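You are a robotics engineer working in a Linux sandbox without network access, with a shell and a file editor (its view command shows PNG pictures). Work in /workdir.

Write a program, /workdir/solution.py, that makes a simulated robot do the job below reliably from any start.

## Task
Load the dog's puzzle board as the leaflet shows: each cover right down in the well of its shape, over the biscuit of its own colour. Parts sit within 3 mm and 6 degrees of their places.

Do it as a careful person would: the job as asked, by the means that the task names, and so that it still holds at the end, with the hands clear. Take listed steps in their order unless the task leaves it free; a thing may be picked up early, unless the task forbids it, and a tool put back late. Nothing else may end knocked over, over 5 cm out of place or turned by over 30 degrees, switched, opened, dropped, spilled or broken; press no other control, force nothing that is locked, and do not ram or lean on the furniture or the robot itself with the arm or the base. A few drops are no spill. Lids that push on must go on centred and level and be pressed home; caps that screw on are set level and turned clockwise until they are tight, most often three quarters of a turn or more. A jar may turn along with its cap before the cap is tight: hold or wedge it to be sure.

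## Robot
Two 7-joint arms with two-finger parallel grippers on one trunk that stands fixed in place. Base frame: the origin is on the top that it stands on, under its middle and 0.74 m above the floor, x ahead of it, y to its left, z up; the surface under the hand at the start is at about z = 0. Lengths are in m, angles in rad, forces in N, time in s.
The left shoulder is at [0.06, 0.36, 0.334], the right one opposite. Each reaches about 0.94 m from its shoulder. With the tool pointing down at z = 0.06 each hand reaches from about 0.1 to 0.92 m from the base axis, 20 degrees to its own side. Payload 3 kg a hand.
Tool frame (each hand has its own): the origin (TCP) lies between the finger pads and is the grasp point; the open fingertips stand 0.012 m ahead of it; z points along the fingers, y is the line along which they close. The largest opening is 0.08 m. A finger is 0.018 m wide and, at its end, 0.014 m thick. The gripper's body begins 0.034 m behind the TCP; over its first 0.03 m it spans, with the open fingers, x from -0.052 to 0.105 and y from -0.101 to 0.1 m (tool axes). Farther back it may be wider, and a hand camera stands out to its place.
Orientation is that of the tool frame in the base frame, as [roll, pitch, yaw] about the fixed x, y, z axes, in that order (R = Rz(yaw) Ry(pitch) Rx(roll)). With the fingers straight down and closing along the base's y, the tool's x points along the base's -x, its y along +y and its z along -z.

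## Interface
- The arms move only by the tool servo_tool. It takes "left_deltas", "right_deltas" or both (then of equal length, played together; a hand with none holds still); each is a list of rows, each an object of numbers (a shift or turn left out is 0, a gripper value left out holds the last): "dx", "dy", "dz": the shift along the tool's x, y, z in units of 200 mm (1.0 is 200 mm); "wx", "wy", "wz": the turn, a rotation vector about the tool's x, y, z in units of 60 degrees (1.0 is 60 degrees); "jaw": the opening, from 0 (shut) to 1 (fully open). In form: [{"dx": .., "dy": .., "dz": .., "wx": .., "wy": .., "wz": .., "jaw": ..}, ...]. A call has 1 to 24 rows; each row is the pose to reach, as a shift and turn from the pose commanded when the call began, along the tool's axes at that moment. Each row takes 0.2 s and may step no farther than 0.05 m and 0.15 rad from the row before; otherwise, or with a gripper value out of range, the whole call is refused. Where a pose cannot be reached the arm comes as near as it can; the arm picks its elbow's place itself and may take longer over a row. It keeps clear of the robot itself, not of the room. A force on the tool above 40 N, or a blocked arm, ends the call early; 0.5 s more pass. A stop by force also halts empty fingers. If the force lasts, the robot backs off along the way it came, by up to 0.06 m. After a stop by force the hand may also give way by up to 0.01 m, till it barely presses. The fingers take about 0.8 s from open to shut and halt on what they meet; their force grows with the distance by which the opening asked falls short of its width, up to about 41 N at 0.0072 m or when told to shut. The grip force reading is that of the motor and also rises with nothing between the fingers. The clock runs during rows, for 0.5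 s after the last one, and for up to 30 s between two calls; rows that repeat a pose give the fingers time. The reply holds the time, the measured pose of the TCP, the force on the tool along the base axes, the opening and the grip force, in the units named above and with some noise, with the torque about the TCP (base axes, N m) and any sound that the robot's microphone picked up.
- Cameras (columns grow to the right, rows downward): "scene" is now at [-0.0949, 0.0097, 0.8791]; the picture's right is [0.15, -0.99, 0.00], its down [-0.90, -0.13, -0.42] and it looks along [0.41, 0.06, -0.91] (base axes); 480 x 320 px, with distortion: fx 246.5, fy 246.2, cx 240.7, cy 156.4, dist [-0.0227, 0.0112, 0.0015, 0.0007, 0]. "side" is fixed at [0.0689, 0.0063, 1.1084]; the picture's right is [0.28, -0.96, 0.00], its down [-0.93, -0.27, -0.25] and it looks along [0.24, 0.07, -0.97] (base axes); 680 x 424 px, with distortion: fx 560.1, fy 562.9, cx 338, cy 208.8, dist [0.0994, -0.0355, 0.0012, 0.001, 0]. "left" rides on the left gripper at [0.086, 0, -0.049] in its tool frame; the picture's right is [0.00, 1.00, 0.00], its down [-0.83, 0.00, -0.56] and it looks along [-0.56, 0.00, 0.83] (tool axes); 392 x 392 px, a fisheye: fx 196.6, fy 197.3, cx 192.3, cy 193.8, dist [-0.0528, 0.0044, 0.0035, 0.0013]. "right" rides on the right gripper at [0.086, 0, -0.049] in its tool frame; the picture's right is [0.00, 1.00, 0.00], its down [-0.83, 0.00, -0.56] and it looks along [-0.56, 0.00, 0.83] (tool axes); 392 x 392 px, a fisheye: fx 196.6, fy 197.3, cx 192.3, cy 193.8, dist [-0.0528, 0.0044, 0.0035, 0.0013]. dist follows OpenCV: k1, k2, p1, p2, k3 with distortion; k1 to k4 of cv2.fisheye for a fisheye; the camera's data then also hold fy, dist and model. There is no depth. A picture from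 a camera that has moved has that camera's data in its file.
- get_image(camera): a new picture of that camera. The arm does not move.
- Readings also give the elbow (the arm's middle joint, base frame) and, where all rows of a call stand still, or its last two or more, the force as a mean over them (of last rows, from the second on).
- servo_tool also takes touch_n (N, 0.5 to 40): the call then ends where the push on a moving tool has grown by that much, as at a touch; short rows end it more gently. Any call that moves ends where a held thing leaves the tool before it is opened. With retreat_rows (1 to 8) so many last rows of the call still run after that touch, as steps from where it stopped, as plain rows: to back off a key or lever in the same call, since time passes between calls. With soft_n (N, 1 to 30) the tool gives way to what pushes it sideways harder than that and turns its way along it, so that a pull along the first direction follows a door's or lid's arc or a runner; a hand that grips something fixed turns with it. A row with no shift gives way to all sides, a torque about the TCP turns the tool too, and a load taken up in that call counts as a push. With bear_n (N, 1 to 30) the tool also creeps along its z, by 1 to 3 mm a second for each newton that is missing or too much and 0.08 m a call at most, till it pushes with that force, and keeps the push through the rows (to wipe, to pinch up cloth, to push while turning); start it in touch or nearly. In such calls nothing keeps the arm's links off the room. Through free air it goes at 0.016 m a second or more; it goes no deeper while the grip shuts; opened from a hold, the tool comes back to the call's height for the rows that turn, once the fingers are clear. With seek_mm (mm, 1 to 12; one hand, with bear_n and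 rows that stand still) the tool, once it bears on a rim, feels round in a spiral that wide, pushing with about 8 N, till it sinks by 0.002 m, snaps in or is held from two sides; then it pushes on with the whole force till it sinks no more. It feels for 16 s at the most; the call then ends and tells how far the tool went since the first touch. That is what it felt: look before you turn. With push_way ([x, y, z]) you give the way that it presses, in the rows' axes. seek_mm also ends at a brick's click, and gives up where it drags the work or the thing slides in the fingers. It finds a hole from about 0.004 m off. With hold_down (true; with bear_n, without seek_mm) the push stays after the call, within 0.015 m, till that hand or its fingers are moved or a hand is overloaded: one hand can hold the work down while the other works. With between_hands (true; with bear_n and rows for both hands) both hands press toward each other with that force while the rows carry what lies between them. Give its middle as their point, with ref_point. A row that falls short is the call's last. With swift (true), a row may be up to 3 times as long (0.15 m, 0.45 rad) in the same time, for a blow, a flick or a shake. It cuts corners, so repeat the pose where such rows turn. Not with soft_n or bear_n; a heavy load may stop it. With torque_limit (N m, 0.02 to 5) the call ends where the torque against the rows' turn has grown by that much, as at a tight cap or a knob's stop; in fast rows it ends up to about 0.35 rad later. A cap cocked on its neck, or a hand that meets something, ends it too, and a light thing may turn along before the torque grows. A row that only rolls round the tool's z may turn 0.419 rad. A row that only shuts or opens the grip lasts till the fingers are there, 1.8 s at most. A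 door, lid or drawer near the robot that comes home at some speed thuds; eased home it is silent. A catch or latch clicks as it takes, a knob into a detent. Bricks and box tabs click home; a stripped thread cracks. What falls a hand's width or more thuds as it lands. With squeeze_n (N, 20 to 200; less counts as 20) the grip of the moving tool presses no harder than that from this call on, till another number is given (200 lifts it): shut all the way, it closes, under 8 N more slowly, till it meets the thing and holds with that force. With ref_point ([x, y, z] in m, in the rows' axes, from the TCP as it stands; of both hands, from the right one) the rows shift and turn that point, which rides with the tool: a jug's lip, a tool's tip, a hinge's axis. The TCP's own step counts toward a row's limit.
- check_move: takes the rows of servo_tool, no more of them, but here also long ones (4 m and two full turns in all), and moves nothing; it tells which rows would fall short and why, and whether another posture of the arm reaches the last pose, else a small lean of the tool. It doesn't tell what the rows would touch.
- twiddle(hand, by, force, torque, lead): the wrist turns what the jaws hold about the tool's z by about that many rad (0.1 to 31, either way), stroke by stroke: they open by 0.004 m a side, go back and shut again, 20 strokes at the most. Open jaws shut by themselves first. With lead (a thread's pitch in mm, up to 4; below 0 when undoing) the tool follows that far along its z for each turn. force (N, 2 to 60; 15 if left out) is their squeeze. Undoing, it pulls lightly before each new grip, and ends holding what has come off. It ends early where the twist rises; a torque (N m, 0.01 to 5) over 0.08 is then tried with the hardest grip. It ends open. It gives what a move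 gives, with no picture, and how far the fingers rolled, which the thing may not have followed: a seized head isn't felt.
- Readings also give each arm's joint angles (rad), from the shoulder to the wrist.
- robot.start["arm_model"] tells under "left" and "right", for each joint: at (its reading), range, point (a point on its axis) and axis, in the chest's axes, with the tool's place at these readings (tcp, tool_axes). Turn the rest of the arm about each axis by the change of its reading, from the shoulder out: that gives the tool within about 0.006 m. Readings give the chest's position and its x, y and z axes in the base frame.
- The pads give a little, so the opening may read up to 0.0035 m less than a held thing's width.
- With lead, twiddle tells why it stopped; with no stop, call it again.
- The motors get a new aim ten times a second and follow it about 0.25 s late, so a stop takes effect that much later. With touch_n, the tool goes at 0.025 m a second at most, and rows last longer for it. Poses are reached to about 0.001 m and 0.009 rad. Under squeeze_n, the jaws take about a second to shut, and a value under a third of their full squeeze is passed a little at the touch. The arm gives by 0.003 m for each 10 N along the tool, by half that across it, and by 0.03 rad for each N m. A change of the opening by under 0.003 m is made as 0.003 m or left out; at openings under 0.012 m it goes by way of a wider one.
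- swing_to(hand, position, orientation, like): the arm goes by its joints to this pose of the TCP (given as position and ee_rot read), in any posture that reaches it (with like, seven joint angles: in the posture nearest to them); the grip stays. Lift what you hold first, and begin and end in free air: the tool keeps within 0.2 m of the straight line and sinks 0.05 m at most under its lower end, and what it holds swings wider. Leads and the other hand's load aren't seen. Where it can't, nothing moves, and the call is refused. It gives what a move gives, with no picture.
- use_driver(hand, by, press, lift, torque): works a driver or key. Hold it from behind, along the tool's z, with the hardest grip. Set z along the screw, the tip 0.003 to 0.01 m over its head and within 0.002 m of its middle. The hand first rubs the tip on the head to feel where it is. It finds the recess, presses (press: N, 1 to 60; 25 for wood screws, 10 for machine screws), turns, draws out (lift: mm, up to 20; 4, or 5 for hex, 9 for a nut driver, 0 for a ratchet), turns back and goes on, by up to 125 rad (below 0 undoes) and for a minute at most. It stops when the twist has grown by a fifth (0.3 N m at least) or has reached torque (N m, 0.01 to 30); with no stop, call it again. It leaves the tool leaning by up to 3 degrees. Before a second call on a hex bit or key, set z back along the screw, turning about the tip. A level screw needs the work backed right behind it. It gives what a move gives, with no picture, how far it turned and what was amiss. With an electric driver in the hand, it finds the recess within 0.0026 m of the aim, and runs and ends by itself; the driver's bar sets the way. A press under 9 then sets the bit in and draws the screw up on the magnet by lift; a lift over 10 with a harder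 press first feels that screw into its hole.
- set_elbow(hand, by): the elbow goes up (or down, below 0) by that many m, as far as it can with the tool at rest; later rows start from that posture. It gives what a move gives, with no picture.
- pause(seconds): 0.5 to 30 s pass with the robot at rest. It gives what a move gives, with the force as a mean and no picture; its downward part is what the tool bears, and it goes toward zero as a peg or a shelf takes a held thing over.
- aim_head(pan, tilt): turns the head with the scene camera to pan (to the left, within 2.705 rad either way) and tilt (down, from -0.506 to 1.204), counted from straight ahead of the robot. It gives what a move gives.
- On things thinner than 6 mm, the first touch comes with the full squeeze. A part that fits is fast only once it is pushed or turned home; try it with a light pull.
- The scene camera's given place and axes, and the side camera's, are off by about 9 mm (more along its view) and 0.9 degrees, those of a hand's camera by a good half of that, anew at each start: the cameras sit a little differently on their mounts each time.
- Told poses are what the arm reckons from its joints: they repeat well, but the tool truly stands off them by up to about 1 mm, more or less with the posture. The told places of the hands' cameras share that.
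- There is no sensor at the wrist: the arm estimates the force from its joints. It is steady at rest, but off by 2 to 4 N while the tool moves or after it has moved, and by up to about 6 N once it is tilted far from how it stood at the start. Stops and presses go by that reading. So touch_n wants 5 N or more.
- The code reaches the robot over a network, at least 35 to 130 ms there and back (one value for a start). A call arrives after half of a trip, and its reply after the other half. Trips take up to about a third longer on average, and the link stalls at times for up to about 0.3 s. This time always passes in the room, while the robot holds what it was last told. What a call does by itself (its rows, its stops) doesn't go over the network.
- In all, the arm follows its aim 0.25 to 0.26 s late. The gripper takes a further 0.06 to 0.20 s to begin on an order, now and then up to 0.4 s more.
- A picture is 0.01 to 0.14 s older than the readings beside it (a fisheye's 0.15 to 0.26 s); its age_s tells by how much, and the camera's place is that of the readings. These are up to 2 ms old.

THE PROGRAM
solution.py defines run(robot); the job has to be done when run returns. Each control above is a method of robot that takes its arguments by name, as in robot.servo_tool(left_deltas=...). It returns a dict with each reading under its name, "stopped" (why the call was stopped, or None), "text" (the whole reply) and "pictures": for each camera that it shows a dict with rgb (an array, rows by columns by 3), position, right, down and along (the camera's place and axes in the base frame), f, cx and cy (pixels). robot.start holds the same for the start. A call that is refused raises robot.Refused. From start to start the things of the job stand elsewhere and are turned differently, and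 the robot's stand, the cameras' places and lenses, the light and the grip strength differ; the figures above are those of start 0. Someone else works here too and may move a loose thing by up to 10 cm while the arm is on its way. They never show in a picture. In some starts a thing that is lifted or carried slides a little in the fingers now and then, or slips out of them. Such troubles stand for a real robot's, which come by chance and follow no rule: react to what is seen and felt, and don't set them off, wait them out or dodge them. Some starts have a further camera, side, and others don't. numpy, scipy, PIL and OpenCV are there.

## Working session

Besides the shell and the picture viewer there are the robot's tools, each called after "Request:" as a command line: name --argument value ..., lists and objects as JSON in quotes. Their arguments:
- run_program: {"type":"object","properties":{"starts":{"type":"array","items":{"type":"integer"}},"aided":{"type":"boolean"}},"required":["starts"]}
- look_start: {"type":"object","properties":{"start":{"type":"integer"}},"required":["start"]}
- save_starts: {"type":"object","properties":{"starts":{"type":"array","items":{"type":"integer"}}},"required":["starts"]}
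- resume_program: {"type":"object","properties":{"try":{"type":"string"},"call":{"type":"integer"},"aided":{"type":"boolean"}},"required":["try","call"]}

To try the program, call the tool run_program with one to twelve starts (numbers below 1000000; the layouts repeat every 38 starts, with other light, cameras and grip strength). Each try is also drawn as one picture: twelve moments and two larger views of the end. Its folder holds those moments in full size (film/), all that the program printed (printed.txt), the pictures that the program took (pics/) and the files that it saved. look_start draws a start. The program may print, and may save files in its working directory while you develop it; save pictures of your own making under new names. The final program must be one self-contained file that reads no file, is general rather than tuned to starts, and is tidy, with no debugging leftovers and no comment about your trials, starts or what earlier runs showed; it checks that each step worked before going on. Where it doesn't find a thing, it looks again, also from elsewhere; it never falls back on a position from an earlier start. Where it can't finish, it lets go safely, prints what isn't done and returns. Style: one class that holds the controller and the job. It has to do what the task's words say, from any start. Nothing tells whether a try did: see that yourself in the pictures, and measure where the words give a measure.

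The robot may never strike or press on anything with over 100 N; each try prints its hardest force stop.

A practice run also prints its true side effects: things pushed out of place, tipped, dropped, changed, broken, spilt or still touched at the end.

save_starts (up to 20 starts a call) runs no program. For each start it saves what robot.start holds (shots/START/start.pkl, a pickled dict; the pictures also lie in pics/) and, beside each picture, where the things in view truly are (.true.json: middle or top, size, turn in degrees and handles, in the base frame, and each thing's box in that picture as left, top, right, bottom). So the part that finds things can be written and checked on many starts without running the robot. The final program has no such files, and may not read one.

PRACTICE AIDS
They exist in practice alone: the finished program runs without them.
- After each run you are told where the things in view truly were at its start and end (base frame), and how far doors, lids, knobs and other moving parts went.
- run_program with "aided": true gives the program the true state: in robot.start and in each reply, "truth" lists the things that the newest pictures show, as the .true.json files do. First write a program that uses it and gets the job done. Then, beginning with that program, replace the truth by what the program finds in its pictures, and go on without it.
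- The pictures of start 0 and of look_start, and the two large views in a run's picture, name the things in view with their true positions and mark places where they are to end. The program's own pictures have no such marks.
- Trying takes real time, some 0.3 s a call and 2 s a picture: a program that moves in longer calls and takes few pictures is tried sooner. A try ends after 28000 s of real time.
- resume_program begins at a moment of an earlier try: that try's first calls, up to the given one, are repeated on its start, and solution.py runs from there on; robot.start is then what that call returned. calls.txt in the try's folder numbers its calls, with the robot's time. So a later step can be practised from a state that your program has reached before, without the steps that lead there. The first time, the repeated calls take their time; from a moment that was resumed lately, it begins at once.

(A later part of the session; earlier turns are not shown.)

```bash
cd /workdir; cat src/a_geom.py src/b_arm.py
```

```text
"""Load the dog's puzzle board: five biscuits into their pockets, then five covers over them."""
from functools import cache, partial
from itertools import product
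from types import SimpleNamespace

import cv2
import numpy as np
from scipy.ndimage import gaussian_filter, map_coordinates
from scipy.spatial import ConvexHull
from scipy.spatial.transform import Rotation

HANDS = ("left", "right")
UP = np.array([0.0, 0.0, 1.0])
DOWN = np.diag([-1.0, 1.0, -1.0])


# ---------------------------------------------------------------- geometry

def turn(axis, angle):
    """Rotation matrices about axis 0, 1 or 2, one for each angle."""
    angle = np.asarray(angle, float)
    a, b = (axis + 1) % 3, (axis + 2) % 3
    out = np.zeros(angle.shape + (3, 3))
    out[..., axis, axis] = 1
    out[..., a, a] = out[..., b, b] = np.cos(angle)
    out[..., b, a] = np.sin(angle)
    out[..., a, b] = -out[..., b, a]
    return out


def frame(position=(0, 0, 0), rotation=np.eye(3)):
    """Homogeneous transforms from positions and rotation matrices."""
    position = np.asarray(position, float)
    out = np.zeros(np.broadcast_shapes(position.shape[:-1], rotation.shape[:-2]) + (4, 4))
    out[..., :3, :3], out[..., :3, 3], out[..., 3, 3] = rotation, position, 1
    return out


def flat(x, y, yaw, z=0.0):
    """The frame of something that stands level."""
    return frame((x, y, z), turn(2, yaw))


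def nudge(steps):
    """The transforms of small shifts and rotation vectors."""
    return frame(steps[..., :3], Rotation.from_rotvec(steps[..., 3:]).as_matrix())


def raised(pose, by):
    return frame(UP * by) @ pose


def apply(pose, points):
    return points @ np.swapaxes(pose[..., :3, :3], -1, -2) + pose[..., None, :3, 3]


def heading(pose):
    return np.arctan2(pose[1, 0], pose[0, 0])


def tilt(pose):
    return np.arccos(np.clip(pose[2, 2], -1, 1))


def wrap(angle, period=2 * np.pi):
    return (angle + period / 2) % period - period / 2


def unit(vectors):
    return vectors / (np.linalg.norm(vectors, axis=-1, keepdims=True) + 1e-12)


# ---------------------------------------------------------------- the arms

# The right arm is described; the left one is its mirror image.
MIRROR = {"left": np.diag([1.0, -1.0, 1.0, 1.0]), "right": np.eye(4)}
SHOULDER = np.array([0.06, -0.36, 0.334])
UPPER_ARM, FOREARM = np.array([0.0825, 0, 0.316]), np.array([-0.0825, 0, 0.384])
WRIST, TOOL = np.array([-0.088, 0, 0]), np.array([0, 0, 0.207])
# Each joint: the axis it turns about, and the way from it to the next joint.
JOINTS = ((2, 0 * UP), (1, 0 * UP), (2, UPPER_ARM), (1, FOREARM), (2, 0 * UP), (1, WRIST), (2, TOOL))
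PARKED = np.array([0, -0.35, 0, 1.75, 0, np.pi - 1.4, 0])

# Balls that enclose the links: link, middle (from the link's far end) and radius, in mm.
LINK_BALLS = np.array([
    (0, 0, 0, -170, 62), (0, 0, -10, -110, 64), (0, 0, -40, -50, 64), (0, 0, -70, 0, 62),
    (1, 0, 70, 0, 62), (1, 0, 40, 50, 64), (1, 0, 10, 110, 64), (1, 0, 0, 165, 62),
    (2, -82, 0, -100, 62), (2, -45, 30, -50, 60), (2, 0, 55, 0, 58),
    (3, 82, -55, -384, 58), (3, 45, -30, -334, 60), (3, 0, 0, -284, 62),
    (4, 0, 0, -225, 60), (4, 0, 40, -175, 52), (4, 0, 75, -120, 42), (4, 0, 85, -65, 42), (4, 0, 75, 0, 56),
    (5, 88, 0, 0, 56), (5, 44, 0, 0, 54), (5, 0, 0, -38, 50), (5, 0, 0, 15, 50),
    (6, 0, 0, -140, 48), (6, -42, 42, -128, 32)])
LINK_RADII = LINK_BALLS[:, 4] / 1000
UPPER, LOWER = slice(0, 8), slice(17, None)
GRIPPER_BALLS = np.array(
    [(0, y, -50, 19) for y in range(-87, 88, 29)] + [(0, y, -82, 32) for y in range(-75, 76, 30)]
    + [(-42, y, z, 16) for y in (-9, 9) for z in (-55, -76)] + [(94, 0, -66, 19), (65, 0, -82, 20), (40, 0, -95, 20)])
FINGER_BALLS = np.array([(x, y, z, r) for x in (-3, 3) for y, z, r in
                         ((7, 5, 7.5), (8, -4, 8.5), (11, -15, 11), (13, -27, 14))])


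def arm_shape(hand, angles):
    """The tool's pose and the middles of the link balls at these joint angles."""
    rotation, position, balls = np.eye(3), SHOULDER, []
    for index, (axis, way) in enumerate(JOINTS):
        rotation = rotation @ turn(axis, angles[..., index])
        position = position + rotation @ way
        balls.append(apply(frame(position, rotation), LINK_BALLS[LINK_BALLS[:, 0] == index, 1:4] / 1000))
    mirror = MIRROR[hand]
    return mirror @ frame(position, rotation) @ mirror, np.concatenate(balls, -2) @ mirror[:3, :3]


def hand_balls(opening):
    """Middles and radii of the balls round the gripper and its fingers, in the tool frame."""
    finger = FINGER_BALLS + (0, 500 * opening, 0, 0)
    return np.vstack([GRIPPER_BALLS, finger, finger * (1, -1, 1, 1)]) / 1000


def postures(hand, pose, limits):
    """All joint angles that put the tool at this pose, over a fine sweep of the last joint."""
    pose = MIRROR[hand] @ pose @ MIRROR[hand]
    q7 = np.arange(*limits[6], 0.02)
    wrist = pose[:3, :3] @ turn(2, -q7)
    back = (SHOULDER - pose[:3, 3]) @ wrist + TOOL + WRIST
    upper, fore = np.linalg.norm(UPPER_ARM), np.linalg.norm(FOREARM)
    found = []
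    with np.errstate(invalid="ignore"):
        bend = np.arccos(((back ** 2).sum(1) - upper ** 2 - fore ** 2) / (2 * upper * fore))
        q4 = bend + np.arccos(UPPER_ARM @ FOREARM / (upper * fore))
        seen = -FOREARM - turn(1, -q4) @ UPPER_ARM
        spread = np.arccos(seen[:, 2] / np.hypot(back[:, 0], back[:, 2]))
        for flip, over in product((1, -1), repeat=2):
            q6 = np.arctan2(-back[:, 0], back[:, 2]) + flip * spread
            way = np.einsum("nij,nj->ni", turn(1, q6), back)
            q5 = np.arctan2(seen[:, 1], seen[:, 0]) - np.arctan2(way[:, 1], way[:, 0])
            rest = wrist @ turn(1, -q6) @ turn(2, -q5) @ turn(1, -q4)
            q1 = np.arctan2(over * rest[:, 1, 2], over * rest[:, 0, 2])
            q3 = np.arctan2(over * rest[:, 2, 1], -over * rest[:, 2, 0])
            found.append(np.c_[q1, over * np.arccos(rest[:, 2, 2]), q3, q4, wrap(q5), wrap(q6), q7])
        found = np.vstack(found)
        return found[((found > limits[:, 0]) & (found < limits[:, 1])).all(1)]


def strain(angles, limits):
    """How awkward postures are: twisted, or near the ends of the joints."""
    room = np.minimum(angles - limits[:, 0], limits[:, 1] - angles)
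    return angles ** 2 @ (0.1, 0.05, 0.5, 0, 0.5, 0, 0.03) + 6 * (np.maximum(0.3 - room, 0) ** 2).sum(-1)


def block(pose, half_x, half_y, rounding, top, x=0.0, y=0.0, slope=0.0):
    """An obstacle: a prism on a rounded rectangle, set at x, y in the frame of pose; its y faces may slope in."""
    return (*(pose @ (x, y, 0, 1))[:2], heading(pose), half_x, half_y, rounding, top, slope)


def gap(middles, radii, blocks):
    """The least distance between balls and blocks."""
    x, y, yaw, half_x, half_y, rounding, top, slope = np.array(blocks).T
    dx, dy, z = middles[..., 0, None] - x, middles[..., 1, None] - y, middles[..., 2, None]
    along = abs(dx * np.cos(yaw) + dy * np.sin(yaw)) - half_x
    across = (abs(dy * np.cos(yaw) - dx * np.sin(yaw)) - half_y + slope * np.minimum(z, top)) / np.hypot(1, slope)
    beside = np.sqrt(np.maximum(along, 0) ** 2 + np.maximum(across, 0) ** 2) - rounding
    return (np.sqrt((np.maximum(beside, 0) ** 2 + np.maximum(z - top, 0) ** 2).min(-1)) - radii).min(-1)


def ball_gap(middles, radii, others, other_radii):
    """The least distance between two sets of balls."""
    apart = np.linalg.norm(middles[..., :, None, :] - others[..., None, :, :], axis=-1)
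    return (apart - radii[:, None] - other_radii).min((-1, -2))


def winding_route(start, goal, aims, reach):
    """Grow a tree of clear swings from either end, toward the aims, until the two meet; None if they don't."""
    trees = [[start]], [[goal]]

    def grow(tree, aim):
        branch = min(tree, key=lambda way: np.linalg.norm(way[-1] - aim))
        tree.append(branch + [reach(branch[-1], aim)])
        return tree[-1][-1]

    for count, aim in enumerate(aims):
        tip = grow(trees[count % 2], aim)
        if np.array_equal(grow(trees[1 - count % 2], tip), tip):
            left, stops = trees[0][-1] + trees[1][-1][-2::-1], [start]
            while len(left) > 1:
                ahead = [index for index in range(2, len(left)) if np.array_equal(reach(left[0], left[index]), left[index])]
                left = left[max(ahead, default=1):]
                stops.append(left[0])
            return stops[1:]
    return None
```

```bash
cd /workdir; cat src/c_things.py src/d1_camera.py
```

```text
# ---------------------------------------------------------------- the things

BOARD_HALF, BOARD_TOP = (0.16, 0.11), 0.026
WELL_FLOOR, POCKET_FLOOR, POCKET_RADIUS = 0.016, 0.008, 0.0212
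COVER_WALL, COVER_TOP, KNOB_TOP, KNOB_RADIUS = 0.003, 0.0334, 0.055, 0.011
# A cover from the foot up: the body's inset at each height, then the radii of the neck and the knob.
COVER_BODY = (0.0011, 0), (0, 0.003), (0, 0.028), (0.004, COVER_TOP)
COVER_NECK = (0.0075, COVER_TOP), (0.0075, 0.0422)
COVER_KNOB = (0.0108, 0.0422), (0.0108, 0.054), (0.0098, KNOB_TOP)
BISCUIT_HALF, BISCUIT_TOP = (0.018, 0.009), 0.015
# A biscuit as it looks, with its edges rounded off: a quarter of its outline, and the heights of its faces.
BISCUIT_END = (0.0071, 0.0054), (0.0101, 0.0087), (0.016, 0.0087), (0.0174, 0.0073)
BISCUIT_FACES = 0.0014, 0.0149
ROUND = 36
# In the leaflet's order: the well's place on the board, its sides, its inner radius and its cover's.
WELLS = {"black": (0.102, 0.05, 6, 0.0277, 0.02685), "red": (0.0, 0.05, 4, 0.0269, 0.026),
         "green": (-0.102, 0.05, ROUND, 0.0288, 0.0282), "white": (0.06, -0.052, 5, 0.0279, 0.0267),
         "yellow": (-0.06, -0.062, 3, 0.0259, 0.025)}
CARTON_HALF, CARTON_TOP = (0.165, 0.1), 0.09
LEAFLET_HALF, LEAFLET_TOP, LEAFLET_LEAN = 0.21, 0.265, 0.53
SPOTS = np.array(list(product(np.arange(0.01, 0.7, 0.02), np.arange(-0.7, 0.71, 0.02), [0.0])))


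def polygon(sides, inner, z=0.0, x=0.0, y=0.0):
    """The corners of a regular polygon with one side facing -y, counter-clockwise."""
    angles = (np.arange(sides) + 0.5) * 2 * np.pi / sides - np.pi / 2
    outer = inner / np.cos(np.pi / sides)
    return np.c_[x + outer * np.cos(angles), y + outer * np.sin(angles), np.full(sides, z)]


def rectangle(half_x, half_y, z=0.0):
    return np.array([(half_x, -half_y, z), (half_x, half_y, z), (-half_x, half_y, z), (-half_x, -half_y, z)])


def along_edges(corners, spacing, inset=0.0):
    """Evenly spaced points on a closed line, and its direction at each."""
    ways = np.roll(corners, -1, 0) - corners
    lengths = np.linalg.norm(ways, axis=1)
    ends = np.cumsum(lengths)
    count = max(4, int(ends[-1] / spacing))
    places = (np.arange(count) + 0.5) * ends[-1] / count
    edge = np.searchsorted(ends, places)
    left = ends[edge] - places
    points = corners[edge] + ways[edge] * (1 - left / lengths[edge])[:, None]
    keep = (np.minimum(left, lengths[edge] - left) >= inset) | (lengths[edge] < 4 * inset)
    return points[keep], unit(ways[edge])[keep]


def edge_points(corners):
    """The planes of a convex solid, and rows of: a point on an edge, its direction, the two faces' normals."""
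    hull, rows = ConvexHull(corners), []
    normals = hull.equations[:, :3]
    for face, k in np.ndindex(hull.neighbors.shape):
        other = hull.neighbors[face, k]
        if other > face and normals[face] @ normals[other] < 0.9999:
            start, end = corners[np.delete(hull.simplices[face], k)]
            count = max(1, int(np.linalg.norm(end - start) / 0.0012))
            rows += [(start + (end - start) * (step + 0.5) / count, unit(end - start), normals[face], normals[other])
                     for step in range(count)]
    return np.unique(hull.equations.round(6), axis=0), np.array(rows)


def new_thing(name, colour, solids, **more):
    """Something to be found by its colour and shape; the shape is given as convex solids."""
    corners = np.vstack(solids)
    return SimpleNamespace(name=name, colour=colour, solids=solids, shape=[edge_points(solid) for solid in solids],
                           corners=corners, middle=corners.mean(0) * UP, pose=None, **more)


def new_part(colour, kind):
    """A biscuit or cover, with its seat on the board and the height above which its true colour shows."""
    x, y, sides, _, inner = WELLS[colour]
    if kind == "cover":
        foot, floor, plain = polygon(sides, inner), WELL_FLOOR, COVER_BODY[2][1]
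        solids = [np.vstack([polygon(sides, inner - inset, z) for inset, z in COVER_BODY])]
        solids += [np.vstack([polygon(20, radius, z) for radius, z in rings]) for rings in (COVER_NECK, COVER_KNOB)]
        solids.append(np.vstack([polygon(sides, inner - COVER_WALL, z) for z in (-0.0004, 0.0004)]))
        on_knob = np.arctan2(COVER_KNOB[1][1] - plain, COVER_KNOB[1][0] - inner)
        tipped = [turn(0, np.pi / 2), turn(0, on_knob)]
    else:
        foot, floor, plain, sides = rectangle(*BISCUIT_HALF), POCKET_FLOOR, BISCUIT_TOP, 2
        end = np.array([(along, side * across, 0) for along, across in BISCUIT_END for side in (1, -1)])
        solids = [np.vstack([plan + UP * z for z in BISCUIT_FACES]) for plan in (rectangle(*BISCUIT_END[0]), end, -end)]
        tipped = [turn(0, np.pi / 2), turn(1, np.pi / 2)]
    return new_thing(f"{colour} {kind}", colour, solids, cover=kind == "cover", sides=sides, foot=foot, plain=plain, tipped=tipped,
                     seat=flat(x, y, 0, floor), blur=np.inf, bad_grips=set(), last=None, unseen=np.ones(len(SPOTS), bool))


def new_room():
    """The leaflet that leans behind the board, and the cartons to its left and right."""
    sheet = np.array([(x, LEAFLET_LEAN * z + y, z) for x, y, z in
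                      product((-LEAFLET_HALF, LEAFLET_HALF), (0, 0.003), (0, LEAFLET_TOP))])
    carton = np.vstack([rectangle(*CARTON_HALF, z) for z in (0, CARTON_TOP)])
    return [new_thing("leaflet", "white", [sheet], plain=0), new_thing("toys", "green", [carton], plain=0),
            new_thing("leads", "white", [carton], plain=0)]


def nearest_turn(part, pose, like):
    """Of the poses in which the part looks the same, the one that is turned most like another."""
    off = heading(np.linalg.inv(pose) @ like)
    return pose @ flat(0, 0, off if part.sides == ROUND else off - wrap(off, 2 * np.pi / part.sides))


def middle_of(thing, pose):
    return apply(pose, thing.middle[None])[0]


def resting(part, rotation):
    """A part turned in this way and set on the level, with its middle over the origin."""
    return frame((*-(rotation @ part.middle)[:2], -(part.corners @ rotation[2]).min() * (rotation[2, 2] < 1)), rotation)


def part_blocks(part, pose):
    corners = apply(pose, part.corners)
    top = corners[:, 2].max()
    if tilt(pose) > 0.3:
        middle = middle_of(part, pose)
        return [block(frame(middle), 0, 0, np.linalg.norm((corners - middle)[:, :2], axis=1).max(), top)]
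    if not part.cover:
        return [block(pose, *BISCUIT_HALF, 0, top)]
    outer = np.linalg.norm(part.foot[0])
    return [block(pose, 0, 0, outer, top - KNOB_TOP + COVER_TOP), block(pose, 0, 0, KNOB_RADIUS, top)]


def room_blocks(leaflet, toys, leads):
    """The leaning leaflet, both cartons, and the walls that stand behind and beside the cartons."""
    return [block(leaflet, LEAFLET_HALF, 0.2, 0, LEAFLET_TOP, y=0.194, slope=LEAFLET_LEAN),
            block(toys, *CARTON_HALF, 0, CARTON_TOP), block(leads, *CARTON_HALF, 0, CARTON_TOP),
            block(frame(), 0.5, 2, 0, 2, x=toys[0, 3] + 0.64), block(frame(), 2, 0.5, 0, 2, y=toys[1, 3] + 0.735)]


@cache
def plain_grips(cover):
    """Ways to hold a part, the plainest first: the tool's pose in the part's frame and the width held."""
    found = []

    def add(cost, yaw, lean, shift, z, width, fits):
        pose = flat(0, 0, np.radians(yaw)) @ frame((shift, 0, z), turn(1, lean) @ DOWN)
        found.append(SimpleNamespace(cost=cost, pose=pose, width=width, fits=fits, number=len(found)))

    if cover:
        for yaw, lean in product(range(0, 360, 20), np.radians([0, 15, -15, 30, -30, 42])):
            add(3 * abs(lean), yaw, lean, 0.002 * np.sin(lean), 0.05, 2 * KNOB_RADIUS, True)
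    else:
        for yaw in (0, 180):
            add(0, yaw, 0, 0, 0.021, 2 * BISCUIT_HALF[1], True)
        slants = list(product((0, 15, -15, 30, -34, 40, 50), (0, 0.005, -0.005, 0.01, -0.01)))
        slants += [(lean, np.sign(lean) * shift) for lean in (-34, 50) for shift in (0.013, 0.0155, 0.02)]
        for yaw, skew, (lean, shift) in product(range(0, 360, 90), (0, 12, -12, 24, -24), slants):
            by_ends, lean = yaw % 180 > 0, np.radians(lean)
            z = 0.003 + 0.012 * np.cos(lean) + 0.009 * abs(np.sin(lean))
            cost = 1 + 0.3 * by_ends + abs(skew) / 25 + 1.5 * abs(lean) + (220 if by_ends else 100) * abs(shift)
            if not by_ends or abs(shift) < 0.016:
                add(cost, yaw + skew, lean, shift, z, 2 * BISCUIT_HALF[not by_ends], False)
    return sorted(found, key=lambda grip: grip.cost)


def righting_grips(part, pose):
    """Ways to hold a part that lies tipped over, such that the hand can set it on its foot."""
    upper, found = np.arctan2(pose[2, 1], pose[2, 0]), []
    if part.cover:
        height, back, width = 0.048, 0.006, 2 * KNOB_RADIUS
    else:
        upper -= wrap(upper, np.pi / 2)
        by_ends = abs(np.sin(upper)) > 0.5
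        height, back, width = BISCUIT_TOP / 2, 0.012 * by_ends, 2 * BISCUIT_HALF[not by_ends]
    for lean, side in product(np.radians([45, 57, 66, 74, 82, 90]), (0, np.pi)):
        tool = flat(0, 0, upper) @ frame(UP * height, turn(1, lean)) @ flat(0, 0, side) @ frame(UP * back, DOWN)
        if gap(apply(tool, GRIPPER_BALLS[:, :3] / 1000), GRIPPER_BALLS[:, 3] / 1000, part_blocks(part, frame())) > 0:
            found.append(SimpleNamespace(cost=lean, pose=tool, width=width, fits=False, number=-1 - len(found)))
    return found


# ---------------------------------------------------------------- cameras

# How far each camera is likely to sit off its told pose: shift and turn.
MOUNT_SPREAD = {"scene": (0.007, 0.011), "left": (0.004, 0.006), "right": (0.004, 0.006)}


def distort(lens, points):
    """Pixels of points that are given in the camera's frame."""
    fisheye, fx, fy, cx, cy, *k = lens
    x, y, z = np.moveaxis(points, -1, 0)
    if fisheye:
        radius = np.hypot(x, y) + 1e-12
        angle = np.arctan2(radius, z)
        scale = angle * np.polyval(k[::-1] + [1], angle ** 2) / radius
        u, v = x * scale, y * scale
    else:
        x, y = np.clip([x, y] / np.maximum(z, 1e-6), -3, 3)
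        square = x * x + y * y
        scale = np.polyval([k[4], k[1], k[0], 1], square) + 2 * k[2] * y + 2 * k[3] * x
        u, v = x * scale + k[3] * square, y * scale + k[2] * square
    return np.stack([fx * u + cx, fy * v + cy], -1)


@cache
def pixel_rays(lens, height, width):
    """The direction in which each pixel looks, in the camera's frame."""
    fisheye, fx, fy, cx, cy, *k = lens
    pixels = np.dstack(np.meshgrid(np.arange(width), np.arange(height))).astype(float)
    plain = (pixels - (cx, cy)) / (fx, fy)
    for _ in range(10):
        radius = np.linalg.norm(plain, axis=-1, keepdims=True)
        rays = np.dstack([plain * np.sinc(radius / np.pi), np.cos(radius)] if fisheye else [plain, np.ones_like(radius)])
        plain = plain + (pixels - distort(lens, rays)) / (fx, fy)
    return unit(rays).astype(np.float32)


def new_view(camera, picture):
    """A picture with its lens and the told pose of its camera."""
    axes = Rotation.from_matrix(np.array([picture["right"], picture["down"], picture["along"]]).T).as_matrix()
    lens = (picture.get("model") == "fisheye", picture["f"], picture.get("fy", picture["f"]), picture["cx"],
            picture["cy"], *picture.get("dist", np.zeros(5)))
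    rgb = np.asarray(picture["rgb"], np.float32)
    smooth = gaussian_filter(rgb, (0.6, 0.6, 0))
    dy, dx = np.gradient(np.log(smooth + 20), axis=(0, 1))
    return SimpleNamespace(camera=camera, lens=lens, told=frame(picture["position"], axes), rgb=rgb, smooth=smooth,
                           rays=pixel_rays(lens, *rgb.shape[:2]), contrast=np.stack([dx * dx, dx * dy, dy * dy], -1).sum(2))


def project(view, points, eye=None):
    eye = view.pose if eye is None else eye
    return distort(view.lens, (points - eye[:3, 3]) @ eye[:3, :3])


def sample(image, pixels, outside=0.0):
    """The values of an image between its pixels."""
    if image.ndim == 3:
        return np.stack([sample(layer, pixels, outside) for layer in np.moveaxis(image, -1, 0)], -1)
    return map_coordinates(image, [pixels[..., 1], pixels[..., 0]], order=1, cval=outside)


def on_level(origin, ways, height):
    """Where rays from a point meet a level plane; far away for those that don't."""
    with np.errstate(divide="ignore"):
        length = (height - origin[..., 2]) / ways[..., 2]
    return origin + ways * np.where(length > 0, np.minimum(length, 9), 9)[..., None]


def box(pose, low, high):
    """A solid that hides what lies behind it: its pose and its two corners."""
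    return pose, np.array(low, np.float32), np.array(high, np.float32)


def depth_of(view, boxes, balls=np.zeros((0, 4))):
    """How far each pixel sees before it meets one of these solids."""
    depth = np.where(view.rays[..., 2] > (0.46 if view.lens[0] else 0), np.float32(9), 0)
    for pose, low, high in boxes:
        eye = (np.linalg.inv(pose) @ view.pose).astype(np.float32)
        ways = np.tensordot(eye[:3, :3], view.rays, (1, 2)) + 1e-9
        one, other = ((corner - eye[:3, 3])[:, None, None] / ways for corner in (low, high))
        near, far = np.minimum(one, other).max(0), np.maximum(one, other).min(0)
        depth = np.where((near < far) & (near > 0), np.minimum(depth, near), depth)
    for middle, radius in zip(apply(np.linalg.inv(view.pose), balls[:, :3]).astype(np.float32), balls[:, 3]):
        distance = np.linalg.norm(middle)
        if distance > radius + 0.005 and middle[2] > -radius:
            covered = view.rays @ middle > np.sqrt(distance ** 2 - radius ** 2)
            depth[covered] = np.minimum(depth[covered], distance - radius / 2)
    return depth


def body_boxes():
    """What hides the bench of the mast and of the arms' feet."""
    boxes = [box(frame(), (-0.11, -0.03, 0), (0.075, 0.03, 0.11)), box(frame(), (-0.3, -0.035, 0), (0, 0.035, 0.25)),
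             box(frame(), (-0.057, -0.057, 0), (0.057, 0.057, 0.06))]
    for foot in frame([(0, SHOULDER[1], 0), (0, -SHOULDER[1], 0)]):
        boxes += [box(foot, (-0.1, -0.066, 0), (0.126, 0.066, 0.16)), box(foot, (-0.11, -0.105, 0), (0.09, 0.105, 0.09))]
    return boxes


def gripper_boxes(tool, opening):
    """What a hand's own camera sees of the gripper and its fingers."""
    boxes, pad = [box(tool, (-0.06, -0.11, -0.1), (0.033, 0.11, -0.033))], opening / 2
    for side in (tool, tool @ flat(0, 0, np.pi)):
        boxes += [box(side, (-0.01, pad - 0.001, -0.014), (0.01, pad + 0.016, 0.013)),
                  box(side, (-0.013, pad - 0.001, -0.04), (0.013, pad + 0.031, -0.008))]
    return boxes


def room_boxes(leaflet, toys, leads):
    leaning = leaflet @ frame(rotation=turn(0, -np.arctan(LEAFLET_LEAN)))
    corner = np.add(CARTON_HALF, 0.006)
    return [box(leaning, (-LEAFLET_HALF - 0.006, -0.012, -0.1), (LEAFLET_HALF + 0.006, 0.15, 0.305))] + [
        box(carton, (*-corner, 0), (*corner, CARTON_TOP + 0.006)) for carton in (toys, leads)]


# ---------------------------------------------------------------- fitting edges

def profiles(view, points, ways, reach):
    """Lines of pixels across the edges that run through these points; they run out to the right of each edge."""
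    pixels = project(view, points)
    along = unit(project(view, points + 1e-4 * ways) - pixels)
    across = along[:, ::-1] * (-1, 1)
    steps = np.arange(-reach - 2, reach + 2.01, 0.5)
    lines = pixels[:, None] + steps[:, None] * across[:, None]
    colours = sum(sample(view.smooth, lines + side * along[:, None]) for side in (-0.8, 0, 0.8)) / 3
    return SimpleNamespace(pixels=pixels, across=across, steps=steps, lines=lines, colours=colours)


def strongest(cut, rise, favour, least):
    """On each line the pixel where the rise peaks, counted by favour, and whether it is strong enough."""
    peaks = np.zeros(rise.shape, bool)
    peaks[:, 4:-4] = (rise[:, 4:-4] >= rise[:, 3:-5]) & (rise[:, 4:-4] > rise[:, 5:-3])
    merit = peaks * favour * (1 - 0.5 * (cut.steps / cut.steps[-1]) ** 2)
    best, line = np.maximum(merit.argmax(1), 1), np.arange(len(rise))
    before, top, after = (rise[line, best + side] for side in (-1, 0, 1))
    offset = cut.steps[best] + 0.25 * np.clip((before - after) / (before - 2 * top + after - 1e-9), -1, 1)
    return cut.pixels + offset[:, None] * cut.across, merit[line, best] > least


def misses(view, marks, pose, eye=None):
    """By how many pixels the marked points of a thing at this pose miss the edges found for them."""
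    return ((project(view, apply(pose, marks.points), eye) - marks.found) * marks.across).sum(1)


def solve(errors, spread, changes, width, rounds):
    """The changes, within their likely spread, that make most errors small; errors beyond width count little."""
    for _ in range(rounds):
        now = errors(changes)
        slopes = np.array([errors(changes + 0.01 * step) - now for step in np.diag(spread)]) / 0.01
        weighted = slopes * 0.3 / (width ** 2 + now ** 2)
        normal = weighted @ slopes.T + np.eye(len(spread))
        changes = changes - spread * np.linalg.solve(normal, weighted @ now + changes / spread)
    return changes


def align(view, mark, place, spread, reaches, changes=np.zeros(6)):
    """Lay a thing's edges on those of a picture. place gives its pose from small changes; mark finds the edges."""
    for reach in reaches:
        marks = mark(place(changes), reach)
        changes = solve(lambda tried: misses(view, marks, place(tried)), np.array(spread), changes, max(0.35, reach / 4), 3)
    hits = np.count_nonzero(abs(misses(view, marks, place(changes))) < 1)
    return SimpleNamespace(view=view, pose=place(changes), marks=marks, hits=hits, share=hits / max(marks.sought, 1))


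# ---------------------------------------------------------------- seeing the board

RIMS = [polygon(sides, inner, BOARD_TOP, x, y) for x, y, sides, inner, _ in WELLS.values()]


def on_board_top(points):
    """Which points, in the board's frame, are over its top face and not over a well."""
    solid = (abs(points[..., :2]) < BOARD_HALF).all(-1)
    for x, y, sides, inner, _ in WELLS.values():
        facing = turn(2, np.arange(sides) * 2 * np.pi / sides)[:, :2, 1]
        solid &= ((x, y) - points[..., :2]).dot(facing.T).max(-1) > inner
    return solid


def find_board(view):
    """Where the board's outline and wells best match the picture as it would look from straight above."""
    pitch, half = 0.003, 68
    grid = np.stack(np.meshgrid(np.arange(-0.1, 0.9, pitch), np.arange(-0.6, 0.6, pitch), BOARD_TOP), -1)[:, :, 0]
    pixels = project(view, grid)
    light = gaussian_filter(np.log(sample(view.smooth.mean(-1), pixels) + 8), 0.7)
    slope = np.dstack(np.gradient(light))
    slope *= ((sample(view.depth, pixels) > 8) / (np.linalg.norm(slope, axis=-1) + 0.04))[..., None]
    patch = np.stack(np.meshgrid(*[np.arange(-half, half + 1) * pitch] * 2, 0), -1)[:, :, 0]
    weight = np.where((abs(patch[..., :2]) < np.subtract(BOARD_HALF, 0.012)).all(-1), 1, 0.4)
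    model = np.dstack([gaussian_filter(on_board_top(patch) * 1.0, 0.8), weight])
    found = []
    for yaw in np.radians(np.arange(0, 360, 3)):
        turned = sample(model, (patch @ turn(2, yaw))[..., :2] / pitch + half)
        template = turned[..., 1:] * np.dstack(np.gradient(turned[..., 0]))
        scores = cv2.matchTemplate(slope.astype(np.float32), template.astype(np.float32), cv2.TM_CCORR)
        _, score, _, (column, row) = cv2.minMaxLoc(scores / np.linalg.norm(template, axis=-1).sum())
        found.append((score, *grid[row + half, column + half, :2], yaw))
    score, *place = max(found)
    return flat(*place) if score > 0.2 else None


def board_marks(view, depth, board, reach):
    """Points on the edges of the board's top face, where the picture has them, and the way across each edge."""
    spacing = max(0.003, 2.5 * np.linalg.norm(view.pose[:3, 3] - board[:3, 3]) / view.lens[1])
    edges = [along_edges(rim[::-1], spacing, 0.003) for rim in RIMS]
    edges.append(along_edges(rectangle(*BOARD_HALF, BOARD_TOP), 2.5 * spacing, 0.008))
    points, ways = (np.vstack(pieces) for pieces in zip(*edges))
    cut = profiles(view, apply(board, points), ways @ board[:3, :3].T, reach)
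    distance = np.linalg.norm(apply(board, points) - view.pose[:3, 3], axis=1)
    open_to_view = sample(depth, cut.lines).min(1) > distance
    light = cut.colours.mean(-1)
    fall = -np.gradient(light, axis=1)
    found, strong = strongest(cut, fall, fall / (light.mean(1, keepdims=True) + 8), 0.015)
    keep, on_rim = strong & open_to_view, np.arange(len(points)) < len(points) - len(edges[-1][0])
    return SimpleNamespace(points=points[keep], found=found[keep], across=cut.across[keep],
                           sought=np.count_nonzero(keep | open_to_view & on_rim))


def fit_board(view, depth, guess, reach, play):
    """Fit the board's edges from a guess; it may also rise and tilt by some play, to make up for the camera's errors."""
    spread = (0.01, 0.01, play, 2 * play, 2 * play, 0.04)
    reaches = [one for one in (12, 8, 5, 3, 2, 2) if one <= reach]
    return align(view, partial(board_marks, view, depth), lambda changes: guess @ nudge(changes), spread, reaches)


def fit_mounts(fits, board):
    """The board's pose, and how each camera sits off its told pose, from fits of the board in several views."""
    def unpack(changes):
        return board @ flat(*changes[:3]), dict(zip(MOUNT_SPREAD, map(nudge, changes[3:].reshape(-1, 6))))

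    def errors(changes):
        pose, mounts = unpack(changes)
        return np.concatenate([misses(fit.view, fit.marks, pose, fit.view.told @ mounts[fit.view.camera]) for fit in fits])

    spread = np.r_[0.03, 0.03, 0.05, np.repeat(list(MOUNT_SPREAD.values()), 3)]
    changes = np.zeros(len(spread))
    for width in (5, 1.5, 0.4):
        changes = solve(errors, spread, changes, width, 4)
    return unpack(changes)
```

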